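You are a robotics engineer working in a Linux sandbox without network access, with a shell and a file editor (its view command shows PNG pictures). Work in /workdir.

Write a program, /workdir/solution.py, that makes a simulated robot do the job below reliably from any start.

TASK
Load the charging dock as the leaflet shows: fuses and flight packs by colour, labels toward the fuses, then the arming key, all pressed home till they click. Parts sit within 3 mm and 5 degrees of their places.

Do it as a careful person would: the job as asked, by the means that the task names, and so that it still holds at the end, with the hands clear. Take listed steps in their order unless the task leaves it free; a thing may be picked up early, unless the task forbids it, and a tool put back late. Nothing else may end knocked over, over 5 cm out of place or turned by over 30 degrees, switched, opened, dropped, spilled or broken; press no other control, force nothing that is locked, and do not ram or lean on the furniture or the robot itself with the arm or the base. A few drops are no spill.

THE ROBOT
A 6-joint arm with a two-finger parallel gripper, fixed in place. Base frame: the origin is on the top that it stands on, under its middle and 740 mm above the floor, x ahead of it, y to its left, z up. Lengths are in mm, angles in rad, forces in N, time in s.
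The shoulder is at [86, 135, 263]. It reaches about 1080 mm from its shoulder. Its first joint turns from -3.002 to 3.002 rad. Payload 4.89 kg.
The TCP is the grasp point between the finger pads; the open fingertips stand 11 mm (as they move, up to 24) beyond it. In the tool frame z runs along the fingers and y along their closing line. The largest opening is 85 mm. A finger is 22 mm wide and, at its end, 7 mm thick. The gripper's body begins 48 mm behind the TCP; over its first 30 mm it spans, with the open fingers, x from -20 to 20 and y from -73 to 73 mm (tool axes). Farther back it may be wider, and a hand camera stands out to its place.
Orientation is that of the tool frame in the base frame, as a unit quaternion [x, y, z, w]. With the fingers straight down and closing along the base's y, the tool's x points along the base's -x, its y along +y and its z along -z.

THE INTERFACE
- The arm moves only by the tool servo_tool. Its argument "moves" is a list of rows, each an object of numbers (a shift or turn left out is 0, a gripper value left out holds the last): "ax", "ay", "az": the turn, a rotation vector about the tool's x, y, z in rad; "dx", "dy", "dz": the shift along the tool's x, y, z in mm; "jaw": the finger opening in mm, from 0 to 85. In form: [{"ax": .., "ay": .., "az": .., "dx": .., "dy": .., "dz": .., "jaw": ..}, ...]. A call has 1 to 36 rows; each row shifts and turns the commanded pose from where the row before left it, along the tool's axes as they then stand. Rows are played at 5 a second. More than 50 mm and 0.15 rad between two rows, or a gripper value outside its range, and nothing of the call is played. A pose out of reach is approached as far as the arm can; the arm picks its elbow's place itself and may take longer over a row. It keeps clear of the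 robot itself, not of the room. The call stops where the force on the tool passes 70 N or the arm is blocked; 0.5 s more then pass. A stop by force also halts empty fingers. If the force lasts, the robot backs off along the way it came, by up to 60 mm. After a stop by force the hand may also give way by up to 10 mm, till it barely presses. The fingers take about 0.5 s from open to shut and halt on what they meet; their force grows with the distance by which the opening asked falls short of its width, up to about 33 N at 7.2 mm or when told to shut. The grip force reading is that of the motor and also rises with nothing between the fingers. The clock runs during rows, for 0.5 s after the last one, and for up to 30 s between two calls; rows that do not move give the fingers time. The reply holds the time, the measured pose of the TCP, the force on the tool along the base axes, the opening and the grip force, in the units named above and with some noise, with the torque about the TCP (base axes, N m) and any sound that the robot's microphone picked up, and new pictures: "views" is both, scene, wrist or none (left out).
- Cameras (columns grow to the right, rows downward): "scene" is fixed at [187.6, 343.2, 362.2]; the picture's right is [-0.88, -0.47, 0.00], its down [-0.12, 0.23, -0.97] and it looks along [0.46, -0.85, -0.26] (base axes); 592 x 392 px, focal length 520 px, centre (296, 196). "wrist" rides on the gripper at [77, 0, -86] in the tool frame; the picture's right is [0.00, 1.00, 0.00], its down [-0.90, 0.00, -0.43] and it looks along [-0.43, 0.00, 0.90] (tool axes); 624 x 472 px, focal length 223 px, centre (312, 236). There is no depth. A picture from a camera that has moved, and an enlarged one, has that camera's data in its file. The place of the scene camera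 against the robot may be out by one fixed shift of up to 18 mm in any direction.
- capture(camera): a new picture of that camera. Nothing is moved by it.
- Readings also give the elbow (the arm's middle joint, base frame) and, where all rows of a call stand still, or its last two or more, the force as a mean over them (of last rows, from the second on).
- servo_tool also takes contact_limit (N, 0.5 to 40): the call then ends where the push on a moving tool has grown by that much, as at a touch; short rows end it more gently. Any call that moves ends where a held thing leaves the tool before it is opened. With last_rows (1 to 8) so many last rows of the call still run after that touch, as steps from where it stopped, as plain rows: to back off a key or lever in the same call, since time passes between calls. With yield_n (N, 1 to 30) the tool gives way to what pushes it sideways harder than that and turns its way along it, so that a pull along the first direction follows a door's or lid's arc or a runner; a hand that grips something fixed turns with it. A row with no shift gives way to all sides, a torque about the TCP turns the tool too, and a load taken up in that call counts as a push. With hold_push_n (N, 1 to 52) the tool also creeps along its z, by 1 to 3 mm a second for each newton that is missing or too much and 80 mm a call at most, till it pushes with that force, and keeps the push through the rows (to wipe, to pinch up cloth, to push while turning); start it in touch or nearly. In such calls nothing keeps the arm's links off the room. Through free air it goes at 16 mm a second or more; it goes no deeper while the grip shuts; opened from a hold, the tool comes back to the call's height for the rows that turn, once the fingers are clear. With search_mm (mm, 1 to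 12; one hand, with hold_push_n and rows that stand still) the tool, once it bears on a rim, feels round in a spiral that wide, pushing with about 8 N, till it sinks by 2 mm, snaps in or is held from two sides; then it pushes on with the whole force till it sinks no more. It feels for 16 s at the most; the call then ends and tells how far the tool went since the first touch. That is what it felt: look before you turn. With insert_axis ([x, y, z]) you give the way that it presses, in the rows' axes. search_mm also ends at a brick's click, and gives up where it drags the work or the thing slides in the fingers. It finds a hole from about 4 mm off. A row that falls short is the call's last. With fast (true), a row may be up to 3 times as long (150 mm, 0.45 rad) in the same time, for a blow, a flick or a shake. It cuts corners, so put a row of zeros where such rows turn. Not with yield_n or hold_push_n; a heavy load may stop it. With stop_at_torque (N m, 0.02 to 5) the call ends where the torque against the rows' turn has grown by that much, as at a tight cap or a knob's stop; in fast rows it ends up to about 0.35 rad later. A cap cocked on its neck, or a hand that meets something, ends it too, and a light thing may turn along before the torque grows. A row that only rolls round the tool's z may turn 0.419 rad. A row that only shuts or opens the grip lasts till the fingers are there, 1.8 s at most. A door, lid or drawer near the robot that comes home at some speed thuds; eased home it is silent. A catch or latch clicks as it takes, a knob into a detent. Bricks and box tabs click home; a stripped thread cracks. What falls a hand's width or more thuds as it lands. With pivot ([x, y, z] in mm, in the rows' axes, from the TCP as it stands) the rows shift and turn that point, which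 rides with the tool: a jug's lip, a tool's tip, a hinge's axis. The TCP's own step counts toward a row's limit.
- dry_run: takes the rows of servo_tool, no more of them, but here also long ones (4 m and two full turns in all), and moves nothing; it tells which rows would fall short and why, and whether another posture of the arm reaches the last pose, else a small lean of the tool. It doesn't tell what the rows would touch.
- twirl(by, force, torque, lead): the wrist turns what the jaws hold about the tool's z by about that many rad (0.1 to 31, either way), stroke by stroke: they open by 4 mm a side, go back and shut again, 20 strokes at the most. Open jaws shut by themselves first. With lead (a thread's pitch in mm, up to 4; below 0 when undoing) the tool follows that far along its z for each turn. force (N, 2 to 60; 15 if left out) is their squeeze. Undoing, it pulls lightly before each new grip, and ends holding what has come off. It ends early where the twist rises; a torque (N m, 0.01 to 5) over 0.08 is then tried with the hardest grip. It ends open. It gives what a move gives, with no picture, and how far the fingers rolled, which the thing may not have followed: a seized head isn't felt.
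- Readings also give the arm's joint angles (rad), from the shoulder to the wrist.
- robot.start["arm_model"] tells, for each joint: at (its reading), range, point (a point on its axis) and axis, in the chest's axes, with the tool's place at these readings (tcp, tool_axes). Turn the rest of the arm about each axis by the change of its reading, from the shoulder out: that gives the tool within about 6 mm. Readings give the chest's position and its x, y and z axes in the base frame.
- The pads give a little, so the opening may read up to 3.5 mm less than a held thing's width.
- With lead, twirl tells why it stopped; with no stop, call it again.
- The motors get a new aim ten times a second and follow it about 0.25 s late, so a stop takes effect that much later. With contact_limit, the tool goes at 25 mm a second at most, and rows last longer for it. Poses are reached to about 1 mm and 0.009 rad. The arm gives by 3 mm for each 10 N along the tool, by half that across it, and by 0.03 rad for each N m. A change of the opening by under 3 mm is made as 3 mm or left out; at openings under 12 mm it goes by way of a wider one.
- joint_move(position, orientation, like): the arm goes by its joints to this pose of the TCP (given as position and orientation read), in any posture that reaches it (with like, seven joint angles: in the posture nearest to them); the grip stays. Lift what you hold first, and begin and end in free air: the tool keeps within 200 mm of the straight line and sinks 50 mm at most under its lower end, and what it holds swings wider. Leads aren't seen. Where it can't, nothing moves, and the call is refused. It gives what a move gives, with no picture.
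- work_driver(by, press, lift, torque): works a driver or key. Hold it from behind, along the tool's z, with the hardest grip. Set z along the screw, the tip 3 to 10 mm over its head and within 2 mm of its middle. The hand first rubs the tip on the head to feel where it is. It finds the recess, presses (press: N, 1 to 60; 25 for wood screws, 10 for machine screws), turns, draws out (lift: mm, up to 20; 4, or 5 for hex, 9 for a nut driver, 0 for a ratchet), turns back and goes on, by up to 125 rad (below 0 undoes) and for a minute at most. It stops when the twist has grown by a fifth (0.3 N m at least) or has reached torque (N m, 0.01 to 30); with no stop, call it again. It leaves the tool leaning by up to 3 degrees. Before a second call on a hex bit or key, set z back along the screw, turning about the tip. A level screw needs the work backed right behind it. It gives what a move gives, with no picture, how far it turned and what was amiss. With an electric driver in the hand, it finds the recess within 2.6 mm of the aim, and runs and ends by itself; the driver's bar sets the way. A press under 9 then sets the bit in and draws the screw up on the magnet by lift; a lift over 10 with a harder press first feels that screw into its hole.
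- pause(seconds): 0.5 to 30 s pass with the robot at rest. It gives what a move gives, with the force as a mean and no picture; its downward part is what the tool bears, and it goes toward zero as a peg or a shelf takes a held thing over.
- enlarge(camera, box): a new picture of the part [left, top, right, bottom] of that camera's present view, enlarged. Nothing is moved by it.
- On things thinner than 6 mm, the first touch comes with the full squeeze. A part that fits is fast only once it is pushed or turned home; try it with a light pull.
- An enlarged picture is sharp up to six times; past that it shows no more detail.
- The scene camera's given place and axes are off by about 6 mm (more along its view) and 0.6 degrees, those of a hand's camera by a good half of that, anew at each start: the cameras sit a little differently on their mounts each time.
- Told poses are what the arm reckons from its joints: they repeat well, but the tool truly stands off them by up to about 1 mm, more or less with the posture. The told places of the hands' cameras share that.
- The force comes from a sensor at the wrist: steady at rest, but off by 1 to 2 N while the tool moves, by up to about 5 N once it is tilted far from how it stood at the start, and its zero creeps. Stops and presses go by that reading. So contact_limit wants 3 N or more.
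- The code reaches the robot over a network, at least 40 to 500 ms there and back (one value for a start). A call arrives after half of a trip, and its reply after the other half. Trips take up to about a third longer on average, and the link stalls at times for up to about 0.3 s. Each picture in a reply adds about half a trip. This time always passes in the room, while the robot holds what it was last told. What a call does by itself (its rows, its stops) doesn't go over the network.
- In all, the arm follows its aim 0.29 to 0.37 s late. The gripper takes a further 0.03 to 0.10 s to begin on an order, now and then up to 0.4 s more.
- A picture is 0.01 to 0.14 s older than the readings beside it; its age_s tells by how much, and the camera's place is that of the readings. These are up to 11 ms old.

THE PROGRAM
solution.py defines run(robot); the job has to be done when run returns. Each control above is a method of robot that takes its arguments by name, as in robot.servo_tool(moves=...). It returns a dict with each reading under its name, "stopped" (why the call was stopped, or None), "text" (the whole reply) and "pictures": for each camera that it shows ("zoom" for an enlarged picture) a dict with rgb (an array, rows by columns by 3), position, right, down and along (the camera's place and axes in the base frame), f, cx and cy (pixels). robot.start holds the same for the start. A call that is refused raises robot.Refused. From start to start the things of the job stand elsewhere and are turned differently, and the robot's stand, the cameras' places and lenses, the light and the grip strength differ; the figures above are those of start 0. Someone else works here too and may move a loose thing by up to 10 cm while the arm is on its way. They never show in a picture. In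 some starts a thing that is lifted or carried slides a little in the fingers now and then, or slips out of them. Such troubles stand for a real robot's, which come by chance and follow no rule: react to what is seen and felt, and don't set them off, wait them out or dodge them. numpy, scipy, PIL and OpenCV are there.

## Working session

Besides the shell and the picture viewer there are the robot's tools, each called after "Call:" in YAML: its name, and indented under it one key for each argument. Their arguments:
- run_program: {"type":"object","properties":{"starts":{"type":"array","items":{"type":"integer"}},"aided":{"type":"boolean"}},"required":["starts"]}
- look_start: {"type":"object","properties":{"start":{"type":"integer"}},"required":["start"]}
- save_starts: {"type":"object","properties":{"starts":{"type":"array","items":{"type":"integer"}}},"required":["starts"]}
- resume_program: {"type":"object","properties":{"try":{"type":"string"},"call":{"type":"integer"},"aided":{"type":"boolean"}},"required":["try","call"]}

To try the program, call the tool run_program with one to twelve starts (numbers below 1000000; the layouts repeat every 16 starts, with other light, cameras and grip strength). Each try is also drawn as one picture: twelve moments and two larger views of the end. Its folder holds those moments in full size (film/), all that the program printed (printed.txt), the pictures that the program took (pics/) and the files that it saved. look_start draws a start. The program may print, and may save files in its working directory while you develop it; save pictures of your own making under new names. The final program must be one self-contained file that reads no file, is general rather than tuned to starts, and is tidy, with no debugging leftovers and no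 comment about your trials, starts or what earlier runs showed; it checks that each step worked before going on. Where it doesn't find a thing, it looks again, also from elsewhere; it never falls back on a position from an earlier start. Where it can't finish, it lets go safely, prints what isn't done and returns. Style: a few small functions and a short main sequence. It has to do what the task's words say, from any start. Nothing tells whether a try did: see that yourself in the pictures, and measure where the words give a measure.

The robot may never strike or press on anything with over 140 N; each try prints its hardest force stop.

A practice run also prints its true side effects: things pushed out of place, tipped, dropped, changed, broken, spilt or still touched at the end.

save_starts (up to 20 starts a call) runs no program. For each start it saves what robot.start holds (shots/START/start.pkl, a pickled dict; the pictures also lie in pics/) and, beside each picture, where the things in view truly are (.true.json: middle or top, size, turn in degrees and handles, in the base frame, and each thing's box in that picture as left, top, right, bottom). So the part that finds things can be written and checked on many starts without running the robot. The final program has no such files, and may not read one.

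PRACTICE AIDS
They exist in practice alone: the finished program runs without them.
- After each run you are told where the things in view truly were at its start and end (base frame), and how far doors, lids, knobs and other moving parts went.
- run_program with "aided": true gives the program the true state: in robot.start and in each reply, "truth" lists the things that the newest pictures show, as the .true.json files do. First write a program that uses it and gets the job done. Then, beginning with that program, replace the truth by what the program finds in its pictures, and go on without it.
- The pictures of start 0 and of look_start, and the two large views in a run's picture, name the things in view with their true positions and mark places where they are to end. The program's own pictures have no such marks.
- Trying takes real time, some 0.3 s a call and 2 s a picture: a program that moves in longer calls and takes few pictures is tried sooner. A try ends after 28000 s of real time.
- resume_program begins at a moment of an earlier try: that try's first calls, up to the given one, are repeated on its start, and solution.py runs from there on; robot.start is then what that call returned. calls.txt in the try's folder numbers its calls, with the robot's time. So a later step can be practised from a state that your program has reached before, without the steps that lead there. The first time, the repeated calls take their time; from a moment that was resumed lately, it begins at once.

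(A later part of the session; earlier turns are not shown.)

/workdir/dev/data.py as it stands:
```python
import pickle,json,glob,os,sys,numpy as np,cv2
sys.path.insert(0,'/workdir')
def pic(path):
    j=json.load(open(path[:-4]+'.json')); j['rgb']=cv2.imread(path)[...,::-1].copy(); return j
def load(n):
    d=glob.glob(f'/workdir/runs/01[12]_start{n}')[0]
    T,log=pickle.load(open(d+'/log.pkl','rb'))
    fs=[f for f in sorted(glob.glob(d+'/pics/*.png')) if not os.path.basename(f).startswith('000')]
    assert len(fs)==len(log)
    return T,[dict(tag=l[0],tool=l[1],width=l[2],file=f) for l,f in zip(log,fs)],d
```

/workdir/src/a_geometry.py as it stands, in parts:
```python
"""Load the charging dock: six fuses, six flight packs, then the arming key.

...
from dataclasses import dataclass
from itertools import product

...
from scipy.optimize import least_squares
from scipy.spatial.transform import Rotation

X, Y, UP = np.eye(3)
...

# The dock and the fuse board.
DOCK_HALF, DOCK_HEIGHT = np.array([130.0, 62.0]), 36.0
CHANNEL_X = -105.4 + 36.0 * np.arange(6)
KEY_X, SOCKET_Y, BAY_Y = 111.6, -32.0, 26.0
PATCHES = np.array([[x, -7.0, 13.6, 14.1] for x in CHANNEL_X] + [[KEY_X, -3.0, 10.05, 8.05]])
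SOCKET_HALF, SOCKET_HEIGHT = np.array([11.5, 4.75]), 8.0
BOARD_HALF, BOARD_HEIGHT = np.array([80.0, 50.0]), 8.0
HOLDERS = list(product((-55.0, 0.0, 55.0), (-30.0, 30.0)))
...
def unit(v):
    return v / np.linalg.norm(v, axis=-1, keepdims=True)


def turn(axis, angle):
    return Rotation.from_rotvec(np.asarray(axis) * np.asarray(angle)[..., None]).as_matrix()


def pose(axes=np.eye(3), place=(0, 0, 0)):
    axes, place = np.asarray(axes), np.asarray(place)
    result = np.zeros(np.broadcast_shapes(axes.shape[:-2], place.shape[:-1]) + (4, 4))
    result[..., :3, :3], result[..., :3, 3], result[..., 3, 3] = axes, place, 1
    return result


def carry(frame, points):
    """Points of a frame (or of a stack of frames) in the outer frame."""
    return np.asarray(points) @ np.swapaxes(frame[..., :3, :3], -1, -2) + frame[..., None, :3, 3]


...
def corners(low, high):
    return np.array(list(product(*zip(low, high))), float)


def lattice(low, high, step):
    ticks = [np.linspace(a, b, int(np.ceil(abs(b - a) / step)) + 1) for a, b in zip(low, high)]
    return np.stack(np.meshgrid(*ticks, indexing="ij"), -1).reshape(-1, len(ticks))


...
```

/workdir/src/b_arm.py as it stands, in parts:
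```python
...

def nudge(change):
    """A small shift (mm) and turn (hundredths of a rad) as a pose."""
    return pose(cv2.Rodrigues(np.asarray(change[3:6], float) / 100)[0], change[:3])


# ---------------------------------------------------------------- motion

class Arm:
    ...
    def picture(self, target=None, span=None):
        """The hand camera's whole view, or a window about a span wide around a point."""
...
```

View /workdir/v/a.png

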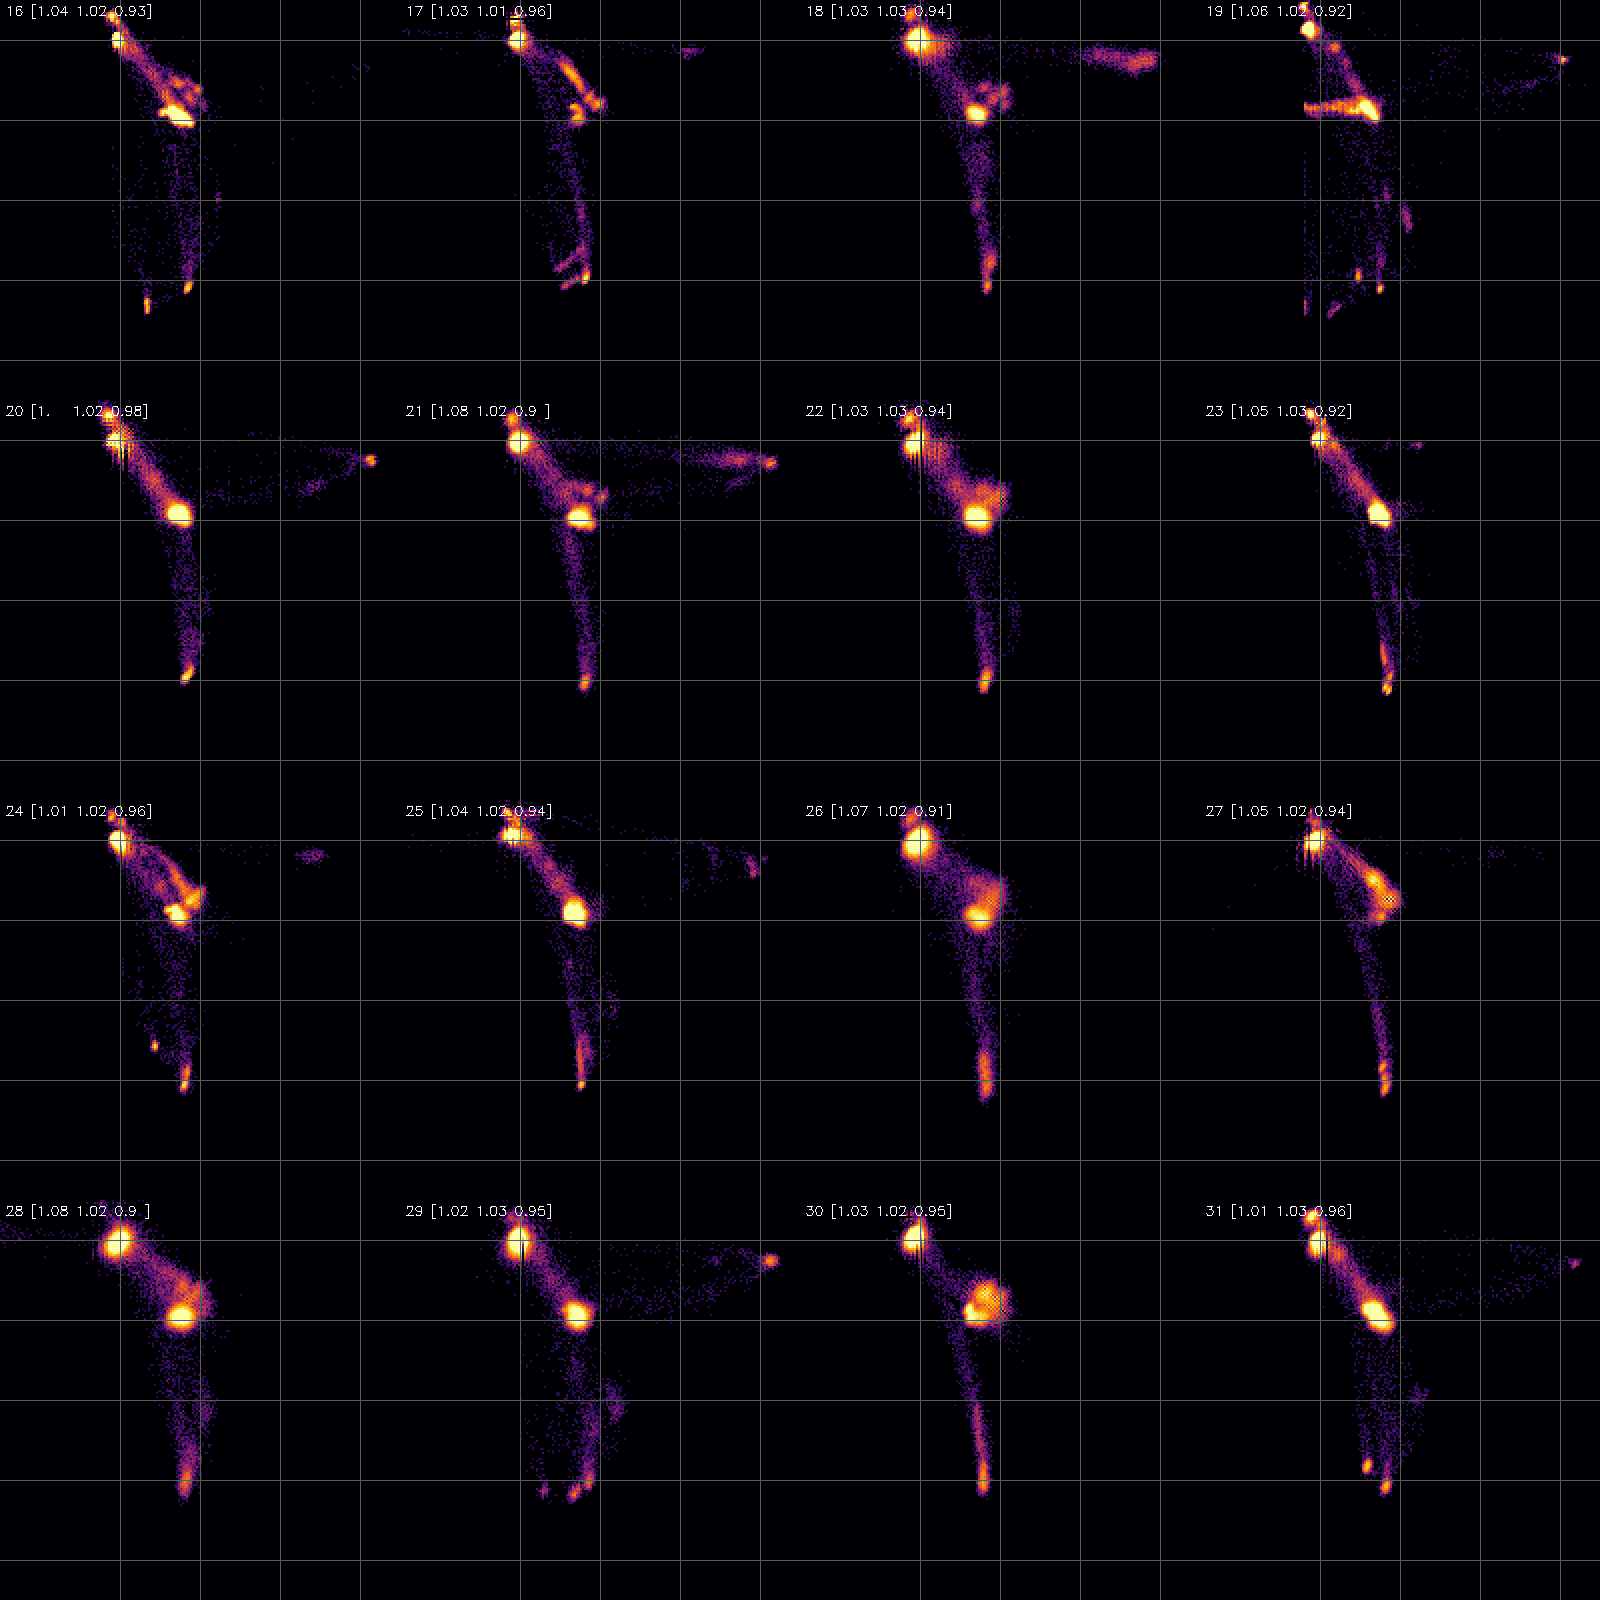

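```bash
cd /workdir && python3 - <<'EOF'
s=open('src/b_arm.py').read()
i=s.index('# ---------------------------------------------------------------- motion')
open('src/c_arm.py','w').write('\n\n'+s[i:])
import os; os.remove('src/b_arm.py')
EOF
cat > src/b_vision.py <<'EOF'


# ---------------------------------------------------------------- pictures

class View:
    """A picture with its camera's pose, corrected by the error found for the camera's mount."""

    def __init__(self, picture, white, mount=np.zeros(6)):
        left, _, right = np.linalg.svd(np.column_stack([picture[k] for k in ("right", "down", "along")]))
        self.told = pose(left @ right, picture["position"])
        self.f, self.centre = picture["f"], np.array([picture["cx"], picture["cy"]]) - 0.5
        self.rgb = cv2.GaussianBlur(picture["rgb"].astype(np.float32), (0, 0), 0.6) / np.float32(white)
        self.correct(mount)

    def correct(self, mount):
        self.frame = self.told @ nudge(mount)
        self.place = self.frame[:3, 3]

    def tint(self, colour):
        """How strongly each pixel has this colour: about 0.6 on a part, 0 on anything grey."""
        r, g, b = np.moveaxis(self.rgb, -1, 0)
        top = np.maximum(np.maximum(r, g), b) + 20
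        if colour == "blue":
            return np.minimum(b - r, 2 * (b - g)) / top
        if colour == "red":
            return (r - g - abs(g - b)) / top
        if colour == "green":
            return 1.4 * (g - np.maximum(r, b)) / top
        warmth = (np.minimum(r, g) - b) / top
        return np.clip(warmth / 0.16, 0, 1) if colour == "wood" else np.maximum(1.5 * (warmth - 0.2), 0)

    def blobs(self, colour):
        """The middles and the areas of the spots of this colour."""
        _, _, stats, middles = cv2.connectedComponentsWithStats(np.uint8(self.tint(colour) > 0.24))
        keep = stats[1:, cv2.CC_STAT_AREA] >= 5
        return middles[1:][keep], stats[1:, cv2.CC_STAT_AREA][keep]

    def project(self, points):
        local = (points - self.place) @ self.frame[:3, :3]
        return self.centre + self.f * local[..., :2] / np.maximum(local[..., 2:], 1.0)

    def rays(self, pixels):
        """The rays through these pixels, each one unit deep."""
        flat = (pixels - self.centre) / self.f
        return np.concatenate([flat, np.ones_like(flat[..., :1])], -1) @ self.frame[:3, :3].T

    def on_level(self, pixels, height):
        rays = self.rays(pixels)
        return self.place + rays * (height - self.place[2]) / np.minimum(rays[..., 2:], -1e-3)

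    def pixel_size(self, point):
        return (point - self.place) @ self.frame[:3, 2] / self.f

    def sample(self, image, points, outside=0.0):
        """A one-channel image's values at these points."""
        pixels = self.project(points)
        return ndimage.map_coordinates(image, [pixels[..., 1], pixels[..., 0]], float, order=1, cval=outside)


def white_of(picture):
    """The camera's colour cast, from the greyish pixels of a picture."""
    rgb = picture["rgb"].reshape(-1, 3).astype(float)
    top = rgb.max(1)
    greys = rgb[(top - rgb.min(1) < 0.22 * top) & (top > 60) & (top < 245)]
    return np.median(greys / greys.mean(1, keepdims=True), 0) if len(greys) else np.ones(3)


# ---------------------------------------------------------------- finding the dock

def level_pose(x, y, z, heading):
    return pose(turn(UP, heading), np.stack([x, y, z], -1))


def dock_in(view):
    """The dock's frame and its channels' colours, if the picture shows its whole row of patches."""
    ends = view.on_level(view.blobs("green")[0], view.place[2] - 1) - view.place
    others = np.vstack([view.blobs(colour)[0] for colour in COLOURS])
    others = view.on_level(others, view.place[2] - 1) - view.place
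    guesses = []
    for step in PATCHES[6, :2] - PATCHES[:6, :2]:
        span = (ends[:, None] - others).reshape(-1, 3)
        scale = np.linalg.norm(step) / (np.linalg.norm(span, axis=1, keepdims=True) + 1e-9)
        end = view.place + np.repeat(ends, len(others), axis=0) * scale
        heading = np.arctan2(span[:, 1], span[:, 0]) - np.arctan2(step[1], step[0])
        frames = level_pose(*end.T, heading) @ pose(place=[*-PATCHES[6, :2], 0])
        guesses.append(frames[abs(end[:, 2] - DOCK_HEIGHT) < 170])
    guesses = np.concatenate(guesses)
    if not len(guesses):
        return None
    spots = PATCHES[:, None, :2] + PATCHES[:, None, 2:] * lattice((-0.65, -0.65), (0.65, 0.65), 0.65)
    spots = carry(guesses, np.pad(spots.reshape(-1, 2), ((0, 0), (0, 1)))).reshape(-1, 7, 9, 3)
    tints = np.stack([view.sample(view.tint(c), spots).mean(-1) for c in COLOURS + ("green",)], -1)
    fit = np.column_stack([tints[:, :6, :3].max(-1), tints[:, 6, 3]])
    best = (fit.mean(1) + fit.min(1)).argmax()
    if fit[best].min() < 0.12 or fit[best].mean() < 0.25:
        return None
    return guesses[best], [COLOURS[i] for i in tints[best, :6, :3].argmax(-1)]


def patch_edges(view, dock, slack=14):
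    """Pixels on the patches' edges, with the points and normals in the dock's frame that they match."""
    chroma = view.rgb.max(-1) - view.rgb.min(-1)
    points, normals = [], []
    for patch, side, share in product(PATCHES, (X, -X, Y, -Y), (-0.6, -0.2, 0.2, 0.6)):
        points.append([*patch[:2] + patch[2:] * (side + share * np.cross(UP, side))[:2], 0])
        normals.append(side)
    points, normals = np.array(points), np.array(normals)

    def across(spots):
        return view.sample(chroma, carry(dock, spots), np.nan)

    shifts = lattice((-slack, -slack, 0), (slack, slack, 0), 1)[:, None]
    contrast = np.nan_to_num(across(shifts + points - 1.5 * normals) - across(shifts + points + 1.5 * normals))
    middle = points + shifts[np.clip(contrast, -40, 40).sum(1).argmax()]
    profile = across(middle[:, None] + normals[:, None] * np.linspace(-3, 3, 25)[:, None])
    inner, outer = profile[:, :5].max(1), profile[:, -3:].mean(1)
    with np.errstate(invalid="ignore", divide="ignore"):
        level = (profile - outer[:, None]) / (inner - outer)[:, None]
        last = 24 - (level[:, ::-1] > 0.5).argmax(1).clip(1, 24)
        before, after = np.take_along_axis(level, np.column_stack([last, last + 1]), 1).T
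        offset = (last + (before - 0.5) / (before - after)) / 4 - 3
        good = (inner > 35) & (outer < 0.3 * inner) & (abs(offset) < 2)
    return view.project(carry(dock, (middle + normals * offset[:, None])[good])), points[good], normals[good]


def fit_dock(views, edges, dock, mount=None):
    """The dock's frame that best explains the edges, and each picture's typical miss in mm.

    Given a first guess for the error of the camera's mount, it fits that as well."""
    def misses(values):
        frame = level_pose(*values[:4])
        for view in views if mount is not None else ():
            view.correct(values[4:])
        return [((view.on_level(pixels, values[2]) - carry(frame, points)) * (normals @ frame[:3, :3].T)).sum(1)
                for view, (pixels, points, normals) in zip(views, edges)]

    def cost(values):
        prior = 0.1 * (values[4:] / [4, 4, 4, 0.6, 0.6, 0.6]) if mount is not None else []
        return np.concatenate([*misses(values), prior])

    first = [*dock[:3, 3], np.arctan2(dock[1, 0], dock[0, 0]), *(() if mount is None else mount)]
    values = least_squares(cost, first, loss="soft_l1", f_scale=0.2, x_scale="jac").x
    return level_pose(*values[:4]), values[4:], [np.median(abs(m)) if len(m) > 20 else np.inf for m in misses(values)]
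EOF
python3 - <<'EOF'
s=open('/workdir/src/a_geometry.py').read()
s=s.replace('''def carry(frame''','''def nudge(change):
    """A small shift (mm) and turn (hundredths of a rad) as a pose."""
    return pose(cv2.Rodrigues(np.asarray(change[3:6], float) / 100)[0], change[:3])


def carry(frame''',1)
s=s.replace('''# The dock and the fuse board.
''','''# The dock and the fuse board.
COLOURS = ("blue", "red", "yellow")
''')
open('/workdir/src/a_geometry.py','w').write(s)
EOF
cat > dev/lib.py <<'EOF'
import glob,types,sys,numpy as np
sys.path.insert(0,'/workdir/dev')
from data import *
S=types.ModuleType('S'); sys.modules['S']=S
exec(compile(''.join(open(f).read() for f in sorted(glob.glob('/workdir/src/[a-z]_*.py'))),'/workdir/dev/all.py','exec'),S.__dict__)
open('/workdir/dev/all.py','w').write(''.join(open(f).read() for f in sorted(glob.glob('/workdir/src/[a-z]_*.py'))))
np.set_printoptions(precision=2,suppress=True,linewidth=220)
EOF
cat > dev/t1.py <<'EOF'
from lib import *
import time
out={}
for n in range(16,32):
    T,L,d=load(n); t=time.time()
    w0=S.white_of(pic(d+'/pics/000_wrist.png')); w=S.white_of(pic(L[0]['file']))
    v=S.View(pic(L[0]['file']),w); r=S.dock_in(v)
    D=[t for t in T if t['name']=='charging dock'][0]
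    if r is None: print(n,'none'); continue
    dock,cols=r; e0=dock[:3,3]-D['centre']-[0,0,14]
    views=[v]+[S.View(pic(l['file']),w) for l in L if l['tag']=='cal']
    if n==19: views=views[:5]
    mount=np.zeros(6); edges=[]
    for i,u in enumerate(views):
        u.correct(mount); edges.append(S.patch_edges(u,dock))
        dock,mount,miss=S.fit_dock(views[:i+1],edges,dock,mount)
    print(n,w0-w,''.join(c[0] for c in cols),e0,dock[:3,3]-D['centre']-[0,0,14],mount,np.array(miss),[len(e[0]) for e in edges],round(time.time()-t,1))
    out[n]=(w,dock,mount)
pickle.dump(out,open('/workdir/dev/cal.pkl','wb'))
EOF
python3 dev/t1.py
```

```text
16 [-0.    0.    0.01] bryrby [ 1.27  2.85 -3.71] [ 0.42  0.42 -0.44] [-1.01  1.99 -1.73 -0.09 -0.28 -0.31] [0.27 0.07 0.11 0.11 0.15 0.07] [87, 103, 102, 97, 112, 112] 0.5
17 [-0.01  0.    0.01] bryrby [-4.69  3.76  2.18] [-0.25 -0.01 -0.35] [-2.74  2.79  4.21 -0.09  0.74 -0.75] [0.24 0.11 0.16 0.08 0.25 0.1 ] [86, 103, 104, 94, 101, 112] 0.5
18 [ 0.  0. -0.] bryrby [-1.76 -4.5   1.77] [ 0.24 -1.1  -0.13] [ 3.04  0.59  2.24  0.28  0.16 -0.35] [0.16 0.07 0.14 0.07 0.13 0.12] [102, 104, 99, 101, 112, 102] 0.5
19 none
20 [-0.  0. -0.] bryrby [ 7.21 -0.63  0.15] [ 0.48  0.04 -0.55] [ 1.63 -5.19 -1.1   0.17 -0.59  0.39] [0.19 0.1  0.15 0.06 0.13 0.07] [93, 111, 105, 106, 112, 104] 0.5
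21 [ 0.01  0.   -0.01] bryrby [-0.13  2.32 -9.4 ] [-0.78 -0.2  -1.18] [-0.9  -0.7  -6.23 -0.79 -0.47 -0.42] [0.19 0.14 0.16 0.07 0.18 0.12] [94, 111, 112, 96, 112, 111] 0.5
22 [-0.01 -0.    0.01] bryrby [ 0.27  0.28 -6.34] [ 0.44 -0.1  -0.49] [ 1.49  3.7  -2.97  0.27 -0.54 -0.02] [0.19 0.14 0.13 0.07 0.15 0.1 ] [87, 111, 105, 102, 112, 112] 0.5
23 [ 0.04 -0.   -0.03] bryrby [ 4.43 -2.83 -5.4 ] [ 0.31 -0.56 -0.46] [-1.32 -3.   -4.47 -0.17  0.39  0.17] [0.23 0.06 0.12 0.14 0.1  0.06] [53, 104, 112, 112, 105, 112] 0.5
24 [-0.  0.  0.] bryrby [-5.95  4.28  1.17] [-0.06  0.77 -0.67] [-3.5   2.84  4.88 -0.63  0.26  0.47] [0.12 0.06 0.06 0.08 0.19 0.08] [108, 109, 99, 94, 112, 112] 0.5
25 [ 0.02 -0.   -0.02] bryrby [ 1.77  3.41 -6.48] [-0.15  0.91 -0.67] [-0.13 -0.07 -4.45 -0.32 -0.5  -0.01] [0.14 0.09 0.15 0.09 0.1  0.06] [34, 112, 109, 112, 99, 110] 0.5
26 [-0.  0.  0.] bryrby [-4.71  5.97  9.97] [ 0.55 -0.52 -0.34] [-5.45  0.42 13.09 -0.03 -0.18 -0.12] [0.12 0.08 0.11 0.09 0.1  0.06] [104, 111, 107, 95, 112, 112] 0.5
27 [-0.01  0.    0.  ] bryrby [ 3.22 -6.17 -4.51] [-0.55  0.58 -0.58] [ 0.82 -5.5  -5.2  -0.13  0.13  0.29] [0.24 0.1  0.19 0.08 0.16 0.15] [59, 109, 111, 98, 111, 111] 0.5
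28 [ 0. -0. -0.] bryrby [-1.36 -3.6   1.64] [-0.54  0.31 -0.6 ] [ 1.5  -3.75  0.82  0.1   0.1  -0.1 ] [0.14 0.04 0.15 0.07 0.14 0.08] [99, 112, 101, 102, 112, 111] 0.5
29 [-0. -0.  0.] bryrby [-2.57 -1.46 -9.5 ] [-0.54 -0.26 -0.58] [ 1.93  5.22 -6.99 -0.05 -0.09  0.06] [0.18 0.11 0.15 0.09 0.12 0.07] [93, 110, 106, 102, 112, 111] 0.5
30 [ 0.03  0.   -0.03] bryrby [-0.11  2.06  1.37] [-21.12 -17.8  -29.47] [ 13.01 -42.59  12.28  -2.42  -7.21   9.16] [0.37 0.19 1.13 0.36  inf  inf] [62, 98, 21, 87, 0, 0] 0.5
31 [ 0.    0.   -0.01] bryrby [-4.89 -1.57 -0.14] [-0.88 -1.3  -1.33] [ 3.25  0.91  3.24 -0.51 -0.46  0.12] [0.23 0.14 0.16 0.13 0.2  0.12] [60, 101, 88, 96, 111, 109] 0.5
```

```bash
cd /workdir && cat > dev/c2.py <<'EOF'
from lib import *
for n in range(16,32):
    T,L,d=load(n); w=S.white_of(pic(L[0]['file'])); v=S.View(pic(L[0]['file']),w)
    D=[t for t in T if t['name']=='charging dock'][0]
    dock=S.level_pose(*D['centre'][:2],D['centre'][2]+14,np.radians(D['yaw']))
    r,g,b=np.moveaxis(v.rgb,-1,0); top=v.rgb.max(-1)+20
    A=(g-r)/top; B=(g-b)/top
    p=v.project(S.carry(dock,[[111.6,-3,0]]))[0].round().astype(int); win=np.s_[p[1]-6:p[1]+7,p[0]-6:p[0]+7]
    k=np.argsort(-A[win].ravel())[:8]
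    far=np.hypot(*(np.mgrid[:472,:624]-p[::-1,None,None]))>60
    teal=(A>.3)&far&(B>-.1)
    print(n,'patch',A[win].ravel()[k].mean().round(2),B[win].ravel()[k].mean().round(2),v.rgb[win].reshape(-1,3)[k].mean(0).round(),'teal',np.percentile(A[teal],[50]),np.percentile(B[teal],[5,50,95]))
EOF
python3 dev/c2.py
```

```text
16 patch 0.41 0.29 [102. 185. 125.] teal [0.49] [-0.03 -0.02  0.01]
17 patch 0.43 0.31 [ 89. 170. 112.] teal [0.5] [-0.03 -0.02  0.02]
18 patch 0.41 0.29 [ 82. 153. 103.] teal [0.47] [-0.02 -0.01  0.04]
19 patch 0.34 0.15 [144. 226. 188.] teal [0.42] [-0.05 -0.05  0.  ]
20 patch 0.42 0.3 [ 69. 134.  88.] teal [0.48] [-0.02 -0.02  0.01]
21 patch 0.41 0.3 [ 81. 152. 100.] teal [0.49] [-0.02 -0.01  0.02]
22 patch 0.39 0.29 [ 63. 117.  78.] teal [0.44] [-0.01  0.02  0.33]
23 patch 0.33 0.23 [ 80. 130.  95.] teal [0.42] [-0.03 -0.02  0.03]
24 patch 0.44 0.31 [100. 195. 128.] teal [0.49] [-0.03 -0.02  0.01]
25 patch 0.36 0.24 [ 85. 145. 105.] teal [0.41] [-0.04 -0.03  0.03]
26 patch 0.42 0.31 [ 67. 129.  84.] teal [0.48] [-0.03 -0.01  0.28]
27 patch 0.39 0.29 [ 58. 107.  71.] teal [0.5] [-0.02 -0.02  0.01]
28 patch 0.4 0.29 [ 71. 131.  87.] teal [0.46] [-0.02 -0.    0.03]
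29 patch 0.41 0.29 [ 97. 178. 121.] teal [0.49] [-0.02 -0.01  0.03]
30 patch 0.34 0.22 [102. 165. 125.] teal [0.42] [-0.04 -0.03  0.02]
31 patch 0.38 0.27 [ 84. 148. 102.] teal [0.48] [-0.02 -0.01  0.02]
```

```bash
cd /workdir && python3 - <<'EOF'
s=open('src/b_vision.py').read()
s=s.replace("return 1.4 * (g - np.maximum(r, b)) / top","return 1.2 * np.minimum(g - r, 2 * (g - b)) / top")
open('src/b_vision.py','w').write(s)
EOF
cat > dev/t1.py <<'EOF'
from lib import *
import time
out={}
for n in range(16,32):
    T,L,d=load(n); t=time.time()
    w=np.median([S.white_of(pic(l['file'])) for l in L[:6]],0)
    D=[t for t in T if t['name']=='charging dock'][0]
    views=[];edges=[];s=''
    for i,l in enumerate(L[:13]):
        if n==19 and i>4: break
        v=S.View(pic(l['file']),w); r=S.dock_in(v)
        if r is None: s+='-'; continue
        e=np.linalg.norm(r[0][:3,3]-D['centre']-[0,0,14])
        s+='+' if e<25 and ''.join(c[0] for c in r[1])=='bryrby' else 'X'
        if s[-1]=='+' and i>0: views.append(v); edges.append(S.patch_edges(v,r[0],4)); dock=r[0]
    dock,mount,miss=S.fit_dock(views,edges,dock,np.zeros(6))
    print(n,s,dock[:3,3]-D['centre']-[0,0,14],mount,np.array(miss),[len(e[0]) for e in edges],round(time.time()-t,1))
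    out[n]=(w,dock,mount)
pickle.dump(out,open('/workdir/dev/cal.pkl','wb'))
EOF
python3 dev/t1.py
```

```text
16 +++-++-+-+XX- [ 0.41  0.5  -0.11] [-0.7   2.61 -2.11  0.12 -0.53 -0.14] [0.05 0.1  0.13 0.11 0.23 0.12] [110, 99, 112, 112, 89, 112] 1.2
17 +++-+++-+++-- [-0.35  0.06 -0.64] [-3.44  3.33  4.39  0.25  0.86  0.09] [0.11 0.12 0.25 0.08 0.22 0.51 0.22 0.22] [112, 112, 97, 112, 105, 54, 111, 107] 1.4
18 ++++++---++-+ [ 0.27 -1.11 -0.15] [ 3.7   0.17  2.01 -0.03 -0.26 -0.32] [0.07 0.12 0.08 0.14 0.07 0.09 0.15 0.13] [85, 68, 97, 111, 96, 112, 110, 80] 1.3
19 +++++ [-0.91  0.12 -1.53] [-2.19  0.67 -9.4  -0.6  -0.39  0.09] [0.09 0.08 0.08 0.11] [101, 112, 110, 107] 0.7
20 ++++++-+++++X [ 0.47  0.09 -0.36] [ 1.99 -5.17 -1.59  0.07 -0.78  0.33] [0.12 0.12 0.08 0.17 0.07 0.16 0.23 0.24 0.14 0.26] [110, 82, 106, 112, 106, 96, 103, 112, 99, 101] 1.3
21 +++-++--X+X-- [-0.74 -0.24 -1.46] [-0.81 -1.01 -6.06 -0.9  -0.47 -0.41] [0.15 0.24 0.21 0.12 0.16] [112, 112, 112, 111, 112] 1.3
22 ++++++X+-+-X- [ 0.46 -0.13 -0.5 ] [ 1.41  3.69 -2.94  0.26 -0.47 -0.08] [0.13 0.15 0.08 0.15 0.11 0.15 0.18] [111, 106, 100, 111, 112, 80, 112] 1.2
23 ++++++---++++ [ 0.25 -0.59 -0.29] [-1.01 -2.83 -4.56 -0.12  0.29  0.02] [0.07 0.15 0.11 0.1  0.07 0.05 0.14 0.13 0.22] [112, 112, 112, 99, 112, 110, 111, 107, 105] 1.3
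24 ++--++-+-+X-- [-0.04  0.69 -0.95] [-3.17  2.75  5.14 -0.62  0.07  0.51] [0.05 0.18 0.07 0.18 0.13] [110, 112, 111, 107, 112] 1.3
25 ++++++++----- [-0.28  1.   -0.86] [-1.04 -0.29 -4.42 -0.39 -0.06  0.04] [0.15 0.21 0.13 0.13 0.06 0.19 0.18] [111, 111, 112, 95, 109, 107, 110] 1.3
26 +++X++-XX+-X- [ 0.58 -0.45 -0.38] [-5.29  0.36 13.13 -0.05 -0.3  -0.08] [0.06 0.1  0.07 0.05 0.08] [112, 107, 112, 112, 112] 1.6
27 +++++++-X++-- [-0.6   0.61 -0.66] [ 0.61 -5.52 -5.08 -0.09  0.28  0.28] [0.14 0.17 0.13 0.19 0.15 0.28 0.24 0.24] [112, 112, 70, 111, 112, 90, 110, 102] 1.3
28 ++++++-+++-X- [-0.47  0.42 -0.14] [ 2.2  -2.63  0.51  0.59 -0.3  -0.14] [0.06 0.08 0.11 0.24 0.07 0.19 0.22 0.13] [112, 84, 83, 112, 110, 98, 106, 112] 1.4
29 ++++++XX-+-+- [-0.6  -0.18 -0.25] [ 2.16  5.16 -7.58 -0.19 -0.22  0.04] [0.08 0.14 0.09 0.12 0.1  0.14 0.15] [108, 100, 69, 111, 112, 112, 96] 1.3
30 ++++++++-X--- [ 0.58 -0.3  -0.71] [-2.83 -1.23  3.27 -0.31  0.12 -0.38] [0.08 0.11 0.09 0.09 0.07 0.11 0.18] [109, 112, 112, 84, 109, 110, 110] 1.2
31 +++-++-X-+++- [-0.92 -1.13 -1.22] [ 2.98  0.79  2.82 -0.69 -0.44  0.46] [0.16 0.17 0.15 0.14 0.21 0.3  0.23] [110, 73, 111, 109, 110, 76, 70] 1.2
```

```bash
cd /workdir && python3 - <<'EOF'
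s=open('src/b_vision.py').read()
s=s.replace('''def dock_in(view):''','''def dock_in(view, height=DOCK_HEIGHT, slack=170):''').replace("abs(end[:, 2] - DOCK_HEIGHT) < 170","abs(end[:, 2] - height) < slack")
a=s.index('    def tint(self'); b=s.index('    def blobs(')
s=s[:a]+s[b:]
s=s.replace('''        self.correct(mount)

    def correct''','''        self.tint = lru_cache(None)(partial(tint, self.rgb))
        self.correct(mount)

    def correct''')
s=s.replace('''class View:''','''def tint(rgb, colour):
    """How strongly each pixel has this colour: about 0.6 on a part, 0 on anything grey."""
    r, g, b = np.moveaxis(rgb, -1, 0)
    top = np.maximum(np.maximum(r, g), b) + 20
    if colour == "blue":
        return np.minimum(b - r, 2 * (b - g)) / top
    if colour == "red":
        return (r - g - abs(g - b)) / top
    if colour == "green":
        return 1.2 * np.minimum(g - r, 2 * (g - b)) / top
    warmth = (np.minimum(r, g) - b) / top
    return np.clip(warmth / 0.16, 0, 1) if colour == "wood" else np.maximum(1.5 * (warmth - 0.2), 0)


class View:''')
s+='''

# ---------------------------------------------------------------- finding the parts

RESTS = np.stack([np.eye(3), turn(X, np.pi / 2), turn(Y, np.pi / 2)])


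@dataclass(eq=False)
class Part:
    kind: str
    colour: str
    frame: np.ndarray

    @property
    def half(self):
        """Half the size of the coloured body."""
        if self.kind == "pack":
            return np.array([PACK_THICKNESS[self.colour] / 2, 15.0, 26.5])
        return np.array([9.5, 2.5, 6.0] if self.kind == "fuse" else [5.0, 10.5, 14.0])

    @property
    def bounds(self):
        """The corners of the whole part: with a fuse's blades, a pack's cap or the key's ring."""
        below, above = {"fuse": (7, 0), "pack": (0, 5), "key": (0, 14)}[self.kind]
        return -self.half - below * UP, self.half + above * UP

    @property
    def place(self):
        return self.frame[:3, 3]


def sightings(views, colour, table):
    """Places near the table where spots of a colour line up, as (place, size, pictures), best first."""
    spots = [(i, view.place, view.rays(middle), np.sqrt(area) / view.f)
             for i, view in enumerate(views) for middle, area in zip(*view.blobs(colour))]
    spots = [spot for spot in spots if unit(spot[2])[2] < -0.4]
    if not spots:
        return
    owner, origin, ray, angle = map(np.array, zip(*spots))
    depth = (table + np.arange(2, 50, 3) - origin[:, 2:]) / ray[:, 2:]
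    size = angle * depth[:, 4] / np.sqrt(np.linalg.norm(ray, axis=1))
    places = (origin[:, None] + depth[..., None] * ray[:, None]).reshape(-1, 3)
    along = places @ unit(ray).T - (origin * unit(ray)).sum(1)
    miss = cdist(places, origin, "sqeuclidean") - along ** 2
    votes = np.maximum(1 - miss / (2 + 0.35 * np.minimum(size, 40)) ** 2, 0)
    while True:
        per_view = np.stack([votes[:, owner == i].max(1, initial=0) for i in range(len(views))], 1)
        best = per_view.sum(1).argmax()
        if per_view[best].sum() < 1.7:
            return
        used = votes[best] > 0
        yield places[best], np.percentile(size[used], 75), [views[i] for i in set(owner[used])]
        votes[:, used] = 0


def outline(view, part):
    """Planes through the camera that touch the part's coloured spot, as rows of (normal, camera)."""
    reach, step = 1.35 * np.linalg.norm(part.half) + 6, 0.25
    ray = part.place - view.place
    side = unit(np.cross(ray, view.frame[:3, 1]))
    axes = np.stack([side, np.cross(unit(ray), side)])
    ticks = np.arange(-reach, reach, step)
    window = np.stack(np.meshgrid(ticks, ticks), -1)
    image = view.sample(view.tint(part.colour), part.place + window @ axes)
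    core = np.linalg.norm(window, axis=-1) < 0.55 * np.linalg.norm(part.half)
    if (image[core] > 0.24).sum() * step ** 2 < 12:
        return np.zeros((0, 6))
    labels = ndimage.label(image > max(0.5 * np.median(image[core & (image > 0.24)]), 0.2))[0]
    spot = window[np.isin(labels, labels[core & (labels > 0)])]
    outwards = turn(UP, np.arange(24) * np.pi / 12)[:, :2, 0]
    extent = (spot @ outwards.T).max(0) + step / 3
    normals = unit(outwards @ axes - extent[:, None] * ray / (ray @ ray))
    return np.hstack([normals, np.tile(view.place, (24, 1))])


def overhang(part, frames, planes):
    """How far the part's coloured body, at each of these poses, reaches beyond each plane."""
    normals = planes[:, :3] @ frames[..., :3, :3]
    cameras = (planes[:, 3:] - frames[..., None, :3, 3]) @ frames[..., :3, :3]
    signs = corners(-np.ones(3), np.ones(3))
    reach = normals @ (signs * (part.half - EDGE_RADIUS)).T + EDGE_RADIUS
    if part.kind == "pack":
        faces = cameras[..., None, :] * signs > part.half + 8
        reach[~(faces[..., 0] | faces[..., 1] | faces[..., 2] & (signs[:, 2] < 0))] = -15
    return reach.max(-1) - (normals * cameras).sum(-1)


def misfit(errors):
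    return np.minimum(abs(errors), 2.0).mean(-1)


def refine(part, planes, free):
    """The part's pose that fits the planes best, with these of its six freedoms, and the misfit in mm."""
    def moved(values):
        change = nudge(np.eye(6)[:, free] @ values)
        return pose(change[:3, :3] @ part.frame[:3, :3], part.place + change[:3, 3])

    values = least_squares(lambda v: overhang(part, moved(v), planes), np.zeros(len(free)),
                           loss="cauchy", f_scale=0.3, ftol=1e-4).x
    return moved(values), misfit(overhang(part, moved(values), planes))


def fit_part(part, views):
    """Set the part's pose from its outlines in the pictures; gives the misfit in mm."""
    planes = np.vstack([outline(view, part) for view in views])
    if len(planes) < 48:
        return np.inf
    frames = pose((turn(UP, np.arange(24) * np.pi / 12)[:, None] @ RESTS).reshape(-1, 3, 3), part.place)
    for _ in range(6):
        errors = overhang(part, frames, planes)
        weighted = planes[:, :3].T / (1 + abs(errors))[:, None]
        frames[:, :3, 3] -= np.linalg.solve(weighted @ planes[:, :3], weighted @ errors[..., None])[..., 0]
    scores = misfit(overhang(part, frames, planes)).reshape(24, 3)
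    level, tilted = [], []
    for rest in range(3):
        trial = Part(part.kind, part.colour, frames[3 * scores[:, rest].argmin() + rest])
        level.append(refine(trial, planes, [0, 1, 2, 5]))
        tilted.append(refine(trial, planes, range(6)))
    level, tilted = (min(fits, key=lambda fit: fit[1]) for fits in (level, tilted))
    part.frame, score = tilted if tilted[1] < 0.75 * level[1] - 0.04 else level
    return score
'''
open('src/b_vision.py','w').write(s)
s=open('src/a_geometry.py').read()
s=s.replace('from itertools','from functools import lru_cache, partial\nfrom itertools').replace('from scipy.spatial.transform','from scipy.spatial.distance import cdist\nfrom scipy.spatial.transform')
s=s.replace('''BOARD_HALF,''','''PACK_THICKNESS, EDGE_RADIUS = {"blue": 19.0, "red": 15.0, "yellow": 23.0}, 0.7
BOARD_HALF,''')
open('src/a_geometry.py','w').write(s)
EOF
cat > dev/t2.py <<'EOF'
from lib import *
import time
cal=pickle.load(open('/workdir/dev/cal.pkl','rb'))
data={}
for n in range(16,32):
    T,L,d=load(n); w,dock,mount=cal[n]
    for i,t in enumerate(T):
        vs=[S.View(pic(l['file']),w,mount) for l in L if l['tag']==('part',i)]
        if not vs: continue
        col=t['name'].split()[0].replace('arming','green'); kind=t['name'].split()[-1]
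        p=S.Part(kind,col,S.pose(place=t['centre'])); t0=time.time()
        sc=S.fit_part(p,vs); sc=S.fit_part(p,vs)
        ax=abs(p.frame[2,:3]); 
        if sc>0.22 or ax.max()<0.999: print(n,t['name'],round(sc,2),p.place-t['centre'],'vert',ax,t['tilt'],round(time.time()-t0,2))
        data.setdefault(t['name'],[]).append((p,np.vstack([S.outline(v,p) for v in vs]),sc,dock[2,3]-36))
# dims
for name,rows in data.items():
    res=[]
    for p,pl,sc,table in rows:
        if sc>0.4: continue
        class Q: pass
        def f(v):
            q=Q(); q.kind=p.kind; q.half=p.half+v[4:7]
            fr=S.pose(S.turn(S.UP,v[3]/100)@p.frame[:3,:3],p.place+v[:3]); return np.r_[S.overhang(q,fr,pl),0.01*v]
        v=S.least_squares(f,np.zeros(7),loss='cauchy',f_scale=.3).x
        res.append([*(p.half+v[4:7]),p.place[2]+v[2]-table,sc])
    print(name,len(rows),len(res),np.median(res,0),np.std(res,0))
EOF
python3 dev/t2.py
```

```text
16 blue flight pack 0.89 [ 1.31  0.5  -1.96] vert [0. 0. 1.] 0 0.18
16 red fuse 0.1 [-2.67  2.57  0.54] vert [0.44 0.9  0.  ] 90 0.08
16 red flight pack 0.77 [-0.53  0.28 -5.09] vert [0. 0. 1.] 0 0.16
16 yellow fuse 0.23 [2.47 3.05 0.67] vert [0.02 0.92 0.39] 90 0.1
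16 yellow flight pack 0.93 [ 1.65  0.77 -5.29] vert [0. 0. 1.] 0 0.17
16 red fuse 0.31 [ 3.14  0.39 -0.45] vert [0. 1. 0.] 90 0.1
16 yellow fuse 0.28 [ 0.79 -2.92 -0.4 ] vert [0. 1. 0.] 90 0.08
16 arming key 0.36 [-0.01  0.26 -6.87] vert [0. 0. 1.] 0 0.09
17 blue flight pack 0.73 [ 0.73 -0.49 -5.55] vert [0. 0. 1.] 0 0.15
17 red flight pack 0.49 [-0.31 -1.52 -6.86] vert [0.04 0.02 1.  ] 0 0.14
17 yellow fuse 0.35 [-1.49  3.08 -1.42] vert [0. 1. 0.] 90 0.08
17 yellow flight pack 1.05 [-0.33 -1.27 -6.31] vert [0. 0. 1.] 0 0.19
17 blue fuse 0.3 [-2.86 -1.07 -1.24] vert [0. 1. 0.] 90 0.09
17 yellow fuse 0.41 [ 2.99  0.96 -1.86] vert [0. 1. 0.] 90 0.08
17 arming key 0.41 [ 0.42  0.34 -7.81] vert [0. 0. 1.] 0 0.08
18 blue flight pack 0.73 [ 1.28  0.03 -4.9 ] vert [0. 0. 1.] 0 0.13
18 red flight pack 0.8 [ 0.26  0.39 -6.34] vert [0. 0. 1.] 0 0.14
18 yellow fuse 0.61 [ 1.2  -1.26 -4.34] vert [0. 0. 1.] 180 0.1
18 yellow flight pack 0.54 [ 0.35  0.24 -6.09] vert [0.03 0.05 1.  ] 0 0.17
18 red fuse 0.23 [ 1.95  1.96 -1.03] vert [0. 1. 0.] 90 0.08
18 yellow fuse 0.29 [ 3.26 -0.81 -0.56] vert [0. 1. 0.] 90 0.09
18 arming key 0.55 [ 0.57 -0.84 -7.71] vert [0. 0. 1.] 0 0.09
19 blue fuse 0.29 [-2.97 -2.4  -0.15] vert [0.2  0.98 0.02] 90 0.07
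19 blue flight pack 0.78 [-0.27  0.3  -5.01] vert [0. 0. 1.] 0 0.16
19 red flight pack 0.49 [-0.38 -0.55 -6.96] vert [0.02 0.04 1.  ] 0 0.16
19 yellow fuse 0.06 [-0.98  1.18  2.14] vert [0.08 0.01 1.  ] 4 0.08
19 yellow flight pack 0.97 [ 0.28 -0.35 -4.64] vert [0. 0. 1.] 0 0.18
19 red fuse 0.23 [-1.57 -2.4  -1.17] vert [0. 1. 0.] 90 0.07
19 yellow fuse 0.36 [ 1.11 -1.65 -1.62] vert [0. 1. 0.] 90 0.08
19 arming key 0.51 [-0.83  0.46 -8.75] vert [0. 0. 1.] 0 0.1
20 blue fuse 0.32 [ 1.19 -2.97 -0.94] vert [0. 1. 0.] 90 0.08
20 blue flight pack 0.48 [ 1.42 -0.17 -5.9 ] vert [0.03 0.04 1.  ] 0 0.14
20 red flight pack 0.85 [  1.58   2.21 -10.33] vert [0. 0. 1.] 0 0.15
20 yellow flight pack 1.27 [ 2.75  2.43 -4.31] vert [0. 0. 1.] 0 0.17
21 blue fuse 0.1 [-1.67 -3.02 -1.97] vert [0.03 0.93 0.38] 115 0.08
21 blue flight pack 0.68 [-0.18 -0.22 -7.71] vert [0. 0. 1.] 0 0.14
21 red flight pack 0.64 [ 0.99  1.11 -6.59] vert [0. 0. 1.] 0 0.18
21 yellow fuse 0.37 [-0.98  3.01 -2.35] vert [0. 1. 0.] 90 0.09
21 yellow flight pack 0.98 [ 0.35  0.67 -6.33] vert [0. 0. 1.] 0 0.16
21 yellow fuse 0.74 [ 0.33  0.12 -5.7 ] vert [0. 0. 1.] 180 0.08
21 arming key 0.38 [ 0.17  0.53 -8.49] vert [0. 0. 1.] 0 0.1
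22 blue fuse 0.26 [ 0.84 -2.88 -0.22] vert [0.22 0.98 0.  ] 90 0.09
22 blue flight pack 0.88 [ 1.06 -0.45 -5.24] vert [0. 0. 1.] 0 0.16
22 red flight pack 0.5 [ 1.05 -0.81 -7.5 ] vert [0.04 0.02 1.  ] 0 0.14
22 yellow fuse 0.32 [ 2.49  2.48 -1.31] vert [0. 1. 0.] 90 0.07
22 yellow flight pack 0.98 [  2.97  -4.27 -13.51] vert [0. 0. 1.] 0 0.15
22 arming key 0.41 [ 0.65 -0.27 -7.69] vert [0. 0. 1.] 0 0.09
23 blue fuse 0.24 [ 0.5  -3.11 -0.54] vert [0. 1. 0.] 90 0.08
23 blue flight pack 0.84 [ 0.7  -1.06 -3.55] vert [0. 0. 1.] 0 0.15
23 red fuse 0.23 [ 0.17  2.28 -1.49] vert [0.02 0.92 0.4 ] 116 0.07
23 red flight pack 0.69 [ 0.25  0.22 -6.15] vert [0. 0. 1.] 0 0.15
23 yellow flight pack 0.99 [ 0.45  0.61 -5.36] vert [0. 0. 1.] 0 0.18
23 blue fuse 0.25 [ 1.24 -3.33 -0.8 ] vert [0. 1. 0.] 90 0.07
23 yellow fuse 0.2 [ 0.17  3.3  -1.7 ] vert [0.03 0.92 0.4 ] 115 0.09
23 arming key 0.47 [-0.26 -0.28 -7.79] vert [0. 0. 1.] 0 0.09
24 blue flight pack 0.84 [  1.66  -2.11 -10.45] vert [0. 0. 1.] 0 0.17
24 red flight pack 0.91 [ 0.39  1.51 -5.83] vert [0. 0. 1.] 0 0.18
24 yellow fuse 0.19 [-0.45  3.82  0.21] vert [0.03 0.93 0.37] 90 0.08
24 yellow flight pack 0.54 [ 0.85 -0.15 -7.54] vert [0.03 0.05 1.  ] 0 0.15
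24 blue fuse 0.23 [-0.26 -2.05 -0.53] vert [0. 1. 0.] 90 0.1
24 yellow fuse 0.18 [ 0.07 -2.52 -2.26] vert [0.02 0.93 0.37] 113 0.09
24 arming key 0.24 [ 0.59  0.64 -7.87] vert [0. 0. 1.] 0 0.1
25 blue fuse 0.28 [-2.59 -1.57 -1.15] vert [0. 1. 0.] 90 0.09
25 blue flight pack 0.49 [ 0.31  0.53 -6.43] vert [0.04 0.02 1.  ] 0 0.15
25 red flight pack 0.89 [ 0.1   0.7  -5.75] vert [0. 0. 1.] 0 0.15
25 yellow flight pack 0.56 [ 0.28 -1.21 -7.05] vert [0.05 0.04 1.  ] 0 0.15
25 arming key 0.52 [-1.01  0.03 -7.86] vert [0. 0. 1.] 0 0.1
26 blue flight pack 0.96 [-1.26  2.11 -6.42] vert [0. 0. 1.] 0 0.17
26 red flight pack 0.63 [-0.18  0.42 -5.96] vert [0. 0. 1.] 0 0.15
26 yellow fuse 0.32 [-2.   -1.58 -1.11] vert [0. 1. 0.] 90 0.09
26 yellow flight pack 0.58 [ 1.2  -1.41 -7.71] vert [0.04 0.04 1.  ] 0 0.18
26 blue fuse 0.36 [-0.51  3.22 -0.99] vert [0. 1. 0.] 90 0.07
26 yellow fuse 0.34 [-2.44  2.14 -1.04] vert [0. 1. 0.] 90 0.09
26 arming key 0.3 [ 0.21 -0.86 -7.69] vert [0. 0. 1.] 0 0.11
27 blue fuse 0.37 [-3.23  1.42 -1.59] vert [0. 1. 0.] 90 0.07
27 blue flight pack 1.05 [ -0.35  -2.96 -10.45] vert [0. 0. 1.] 0 0.16
27 red flight pack 0.59 [ 0.51 -1.04 -6.55] vert [0.03 0.05 1.  ] 0 0.17
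27 yellow fuse 0.36 [ 0.32  3.71 -1.31] vert [0. 1. 0.] 90 0.07
27 yellow flight pack 0.65 [ 0.5  -1.41 -7.94] vert [0.04 0.06 1.  ] 0 0.17
27 red fuse 0.15 [-2.2   2.45  0.08] vert [0.2  0.98 0.01] 90 0.09
27 blue fuse 0.3 [ 1.58  3.24 -0.9 ] vert [0. 1. 0.] 90 0.08
27 yellow fuse 0.41 [ 2.91 -0.72 -1.18] vert [0. 1. 0.] 90 0.07
27 arming key 0.26 [-0.36  0.54 -7.79] vert [0. 0. 1.] 0 0.09
28 blue fuse 0.23 [ 0.98 -2.8   0.71] vert [0.24 0.97 0.04] 90 0.09
28 blue flight pack 0.74 [ 0.86 -0.25 -4.01] vert [0. 0. 1.] 0 0.17
28 red flight pack 0.72 [ 0.35 -0.19 -4.31] vert [0. 0. 1.] 0 0.15
28 yellow fuse 0.32 [-2.11 -2.54 -0.45] vert [0. 1. 0.] 90 0.08
28 yellow flight pack 1.02 [-0.96 -0.44  2.79] vert [0. 0. 1.] 0 0.14
28 red fuse 0.15 [-2.31 -2.28 -2.14] vert [0.02 0.9  0.43] 117 0.07
28 blue fuse 0.25 [-1.67  3.46 -0.66] vert [0. 1. 0.] 90 0.09
28 arming key 0.4 [-0.82  0.65 -7.22] vert [0. 0. 1.] 0 0.09
29 blue flight pack 0.56 [ 0.9   2.28 -7.83] vert [0.03 0.03 1.  ] 0 0.15
29 red flight pack 0.9 [ 0.07 -0.06 -5.36] vert [0. 0. 1.] 0 0.15
29 yellow flight pack 0.52 [ 0.89  1.61 -7.49] vert [0.05 0.05 1.  ] 0 0.16
29 blue fuse 0.31 [-2.1   2.79 -0.28] vert [0. 1. 0.] 90 0.08
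29 yellow fuse 0.33 [-2.02 -2.31 -0.31] vert [0. 1. 0.] 90 0.09
29 arming key 0.36 [-0.15  0.18 -6.47] vert [0. 0. 1.] 0 0.1
30 blue fuse 0.48 [ 0.76 -3.67 -1.04] vert [0. 1. 0.] 90 0.08
30 blue flight pack 0.51 [ 1.07  0.4  -6.01] vert [0.02 0.04 1.  ] 0 0.14
30 red flight pack 0.8 [ 0.9  -0.66 -5.48] vert [0. 0. 1.] 0 0.18
30 yellow flight pack 0.73 [ 0.75  1.13 -5.98] vert [0.   0.05 1.  ] 0 0.2
30 red fuse 0.23 [-2.97 -1.2  -0.94] vert [0. 1. 0.] 90 0.07
30 blue fuse 0.27 [0.2  0.03 2.17] vert [0. 0. 1.] 0 0.07
30 yellow fuse 0.28 [ 0.02 -3.13  0.45] vert [0.21 0.98 0.04] 90 0.08
30 arming key 0.33 [ 1.01 -0.2  -7.69] vert [0. 0. 1.] 0 0.08
31 blue fuse 0.39 [-2.78  1.06 -1.04] vert [0. 1. 0.] 90 0.08
31 blue flight pack 0.7 [-0.46 -1.31 -6.43] vert [0. 0. 1.] 0 0.15
31 red flight pack 1.05 [-0.13 -1.13 -7.01] vert [0. 0. 1.] 0 0.15
31 yellow flight pack 1.1 [ 0.43 -0.94 -4.78] vert [0. 0. 1.] 0 0.16
31 red fuse 0.28 [ 0.76  1.77 -0.55] vert [0. 1. 0.] 90 0.08
31 arming key 0.41 [-0.98 -1.23 -7.36] vert [0. 0. 1.] 0 0.1
blue fuse 32 31 [9.39 2.2  6.12 3.89 0.23] [0.08 0.6  0.11 5.48 0.08]
blue flight pack 16 0 nan nan
red fuse 32 32 [9.39 2.43 6.15 4.76 0.15] [0.06 0.21 0.06 5.85 0.06]
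red flight pack 16 0 nan nan
yellow fuse 32 28 [9.34 2.34 6.12 4.49 0.2 ] [0.08 0.53 0.07 6.47 0.09]
yellow flight pack 16 0 nan nan
arming key 16 8 [ 5.06 10.28 13.64 14.09  0.32] [0.05 0.04 0.14 0.29 0.06]
numpy/_core/fromnumeric.py:3860: RuntimeWarning: Mean of empty slice.
  return _methods._mean(a, axis=axis, dtype=dtype,
numpy/_core/_methods.py:144: RuntimeWarning: invalid value encountered in scalar divide
  ret = ret.dtype.type(ret / rcount)
numpy/_core/_methods.py:222: RuntimeWarning: Degrees of freedom <= 0 for slice
  ret = _var(a, axis=axis, dtype=dtype, out=out, ddof=ddof,
numpy/_core/_methods.py:180: RuntimeWarning: invalid value encountered in divide
  arrmean = um.true_divide(arrmean, div, out=arrmean,
numpy/_core/_methods.py:214: RuntimeWarning: invalid value encountered in scalar divide
  ret = ret.dtype.type(ret / rcount)
```

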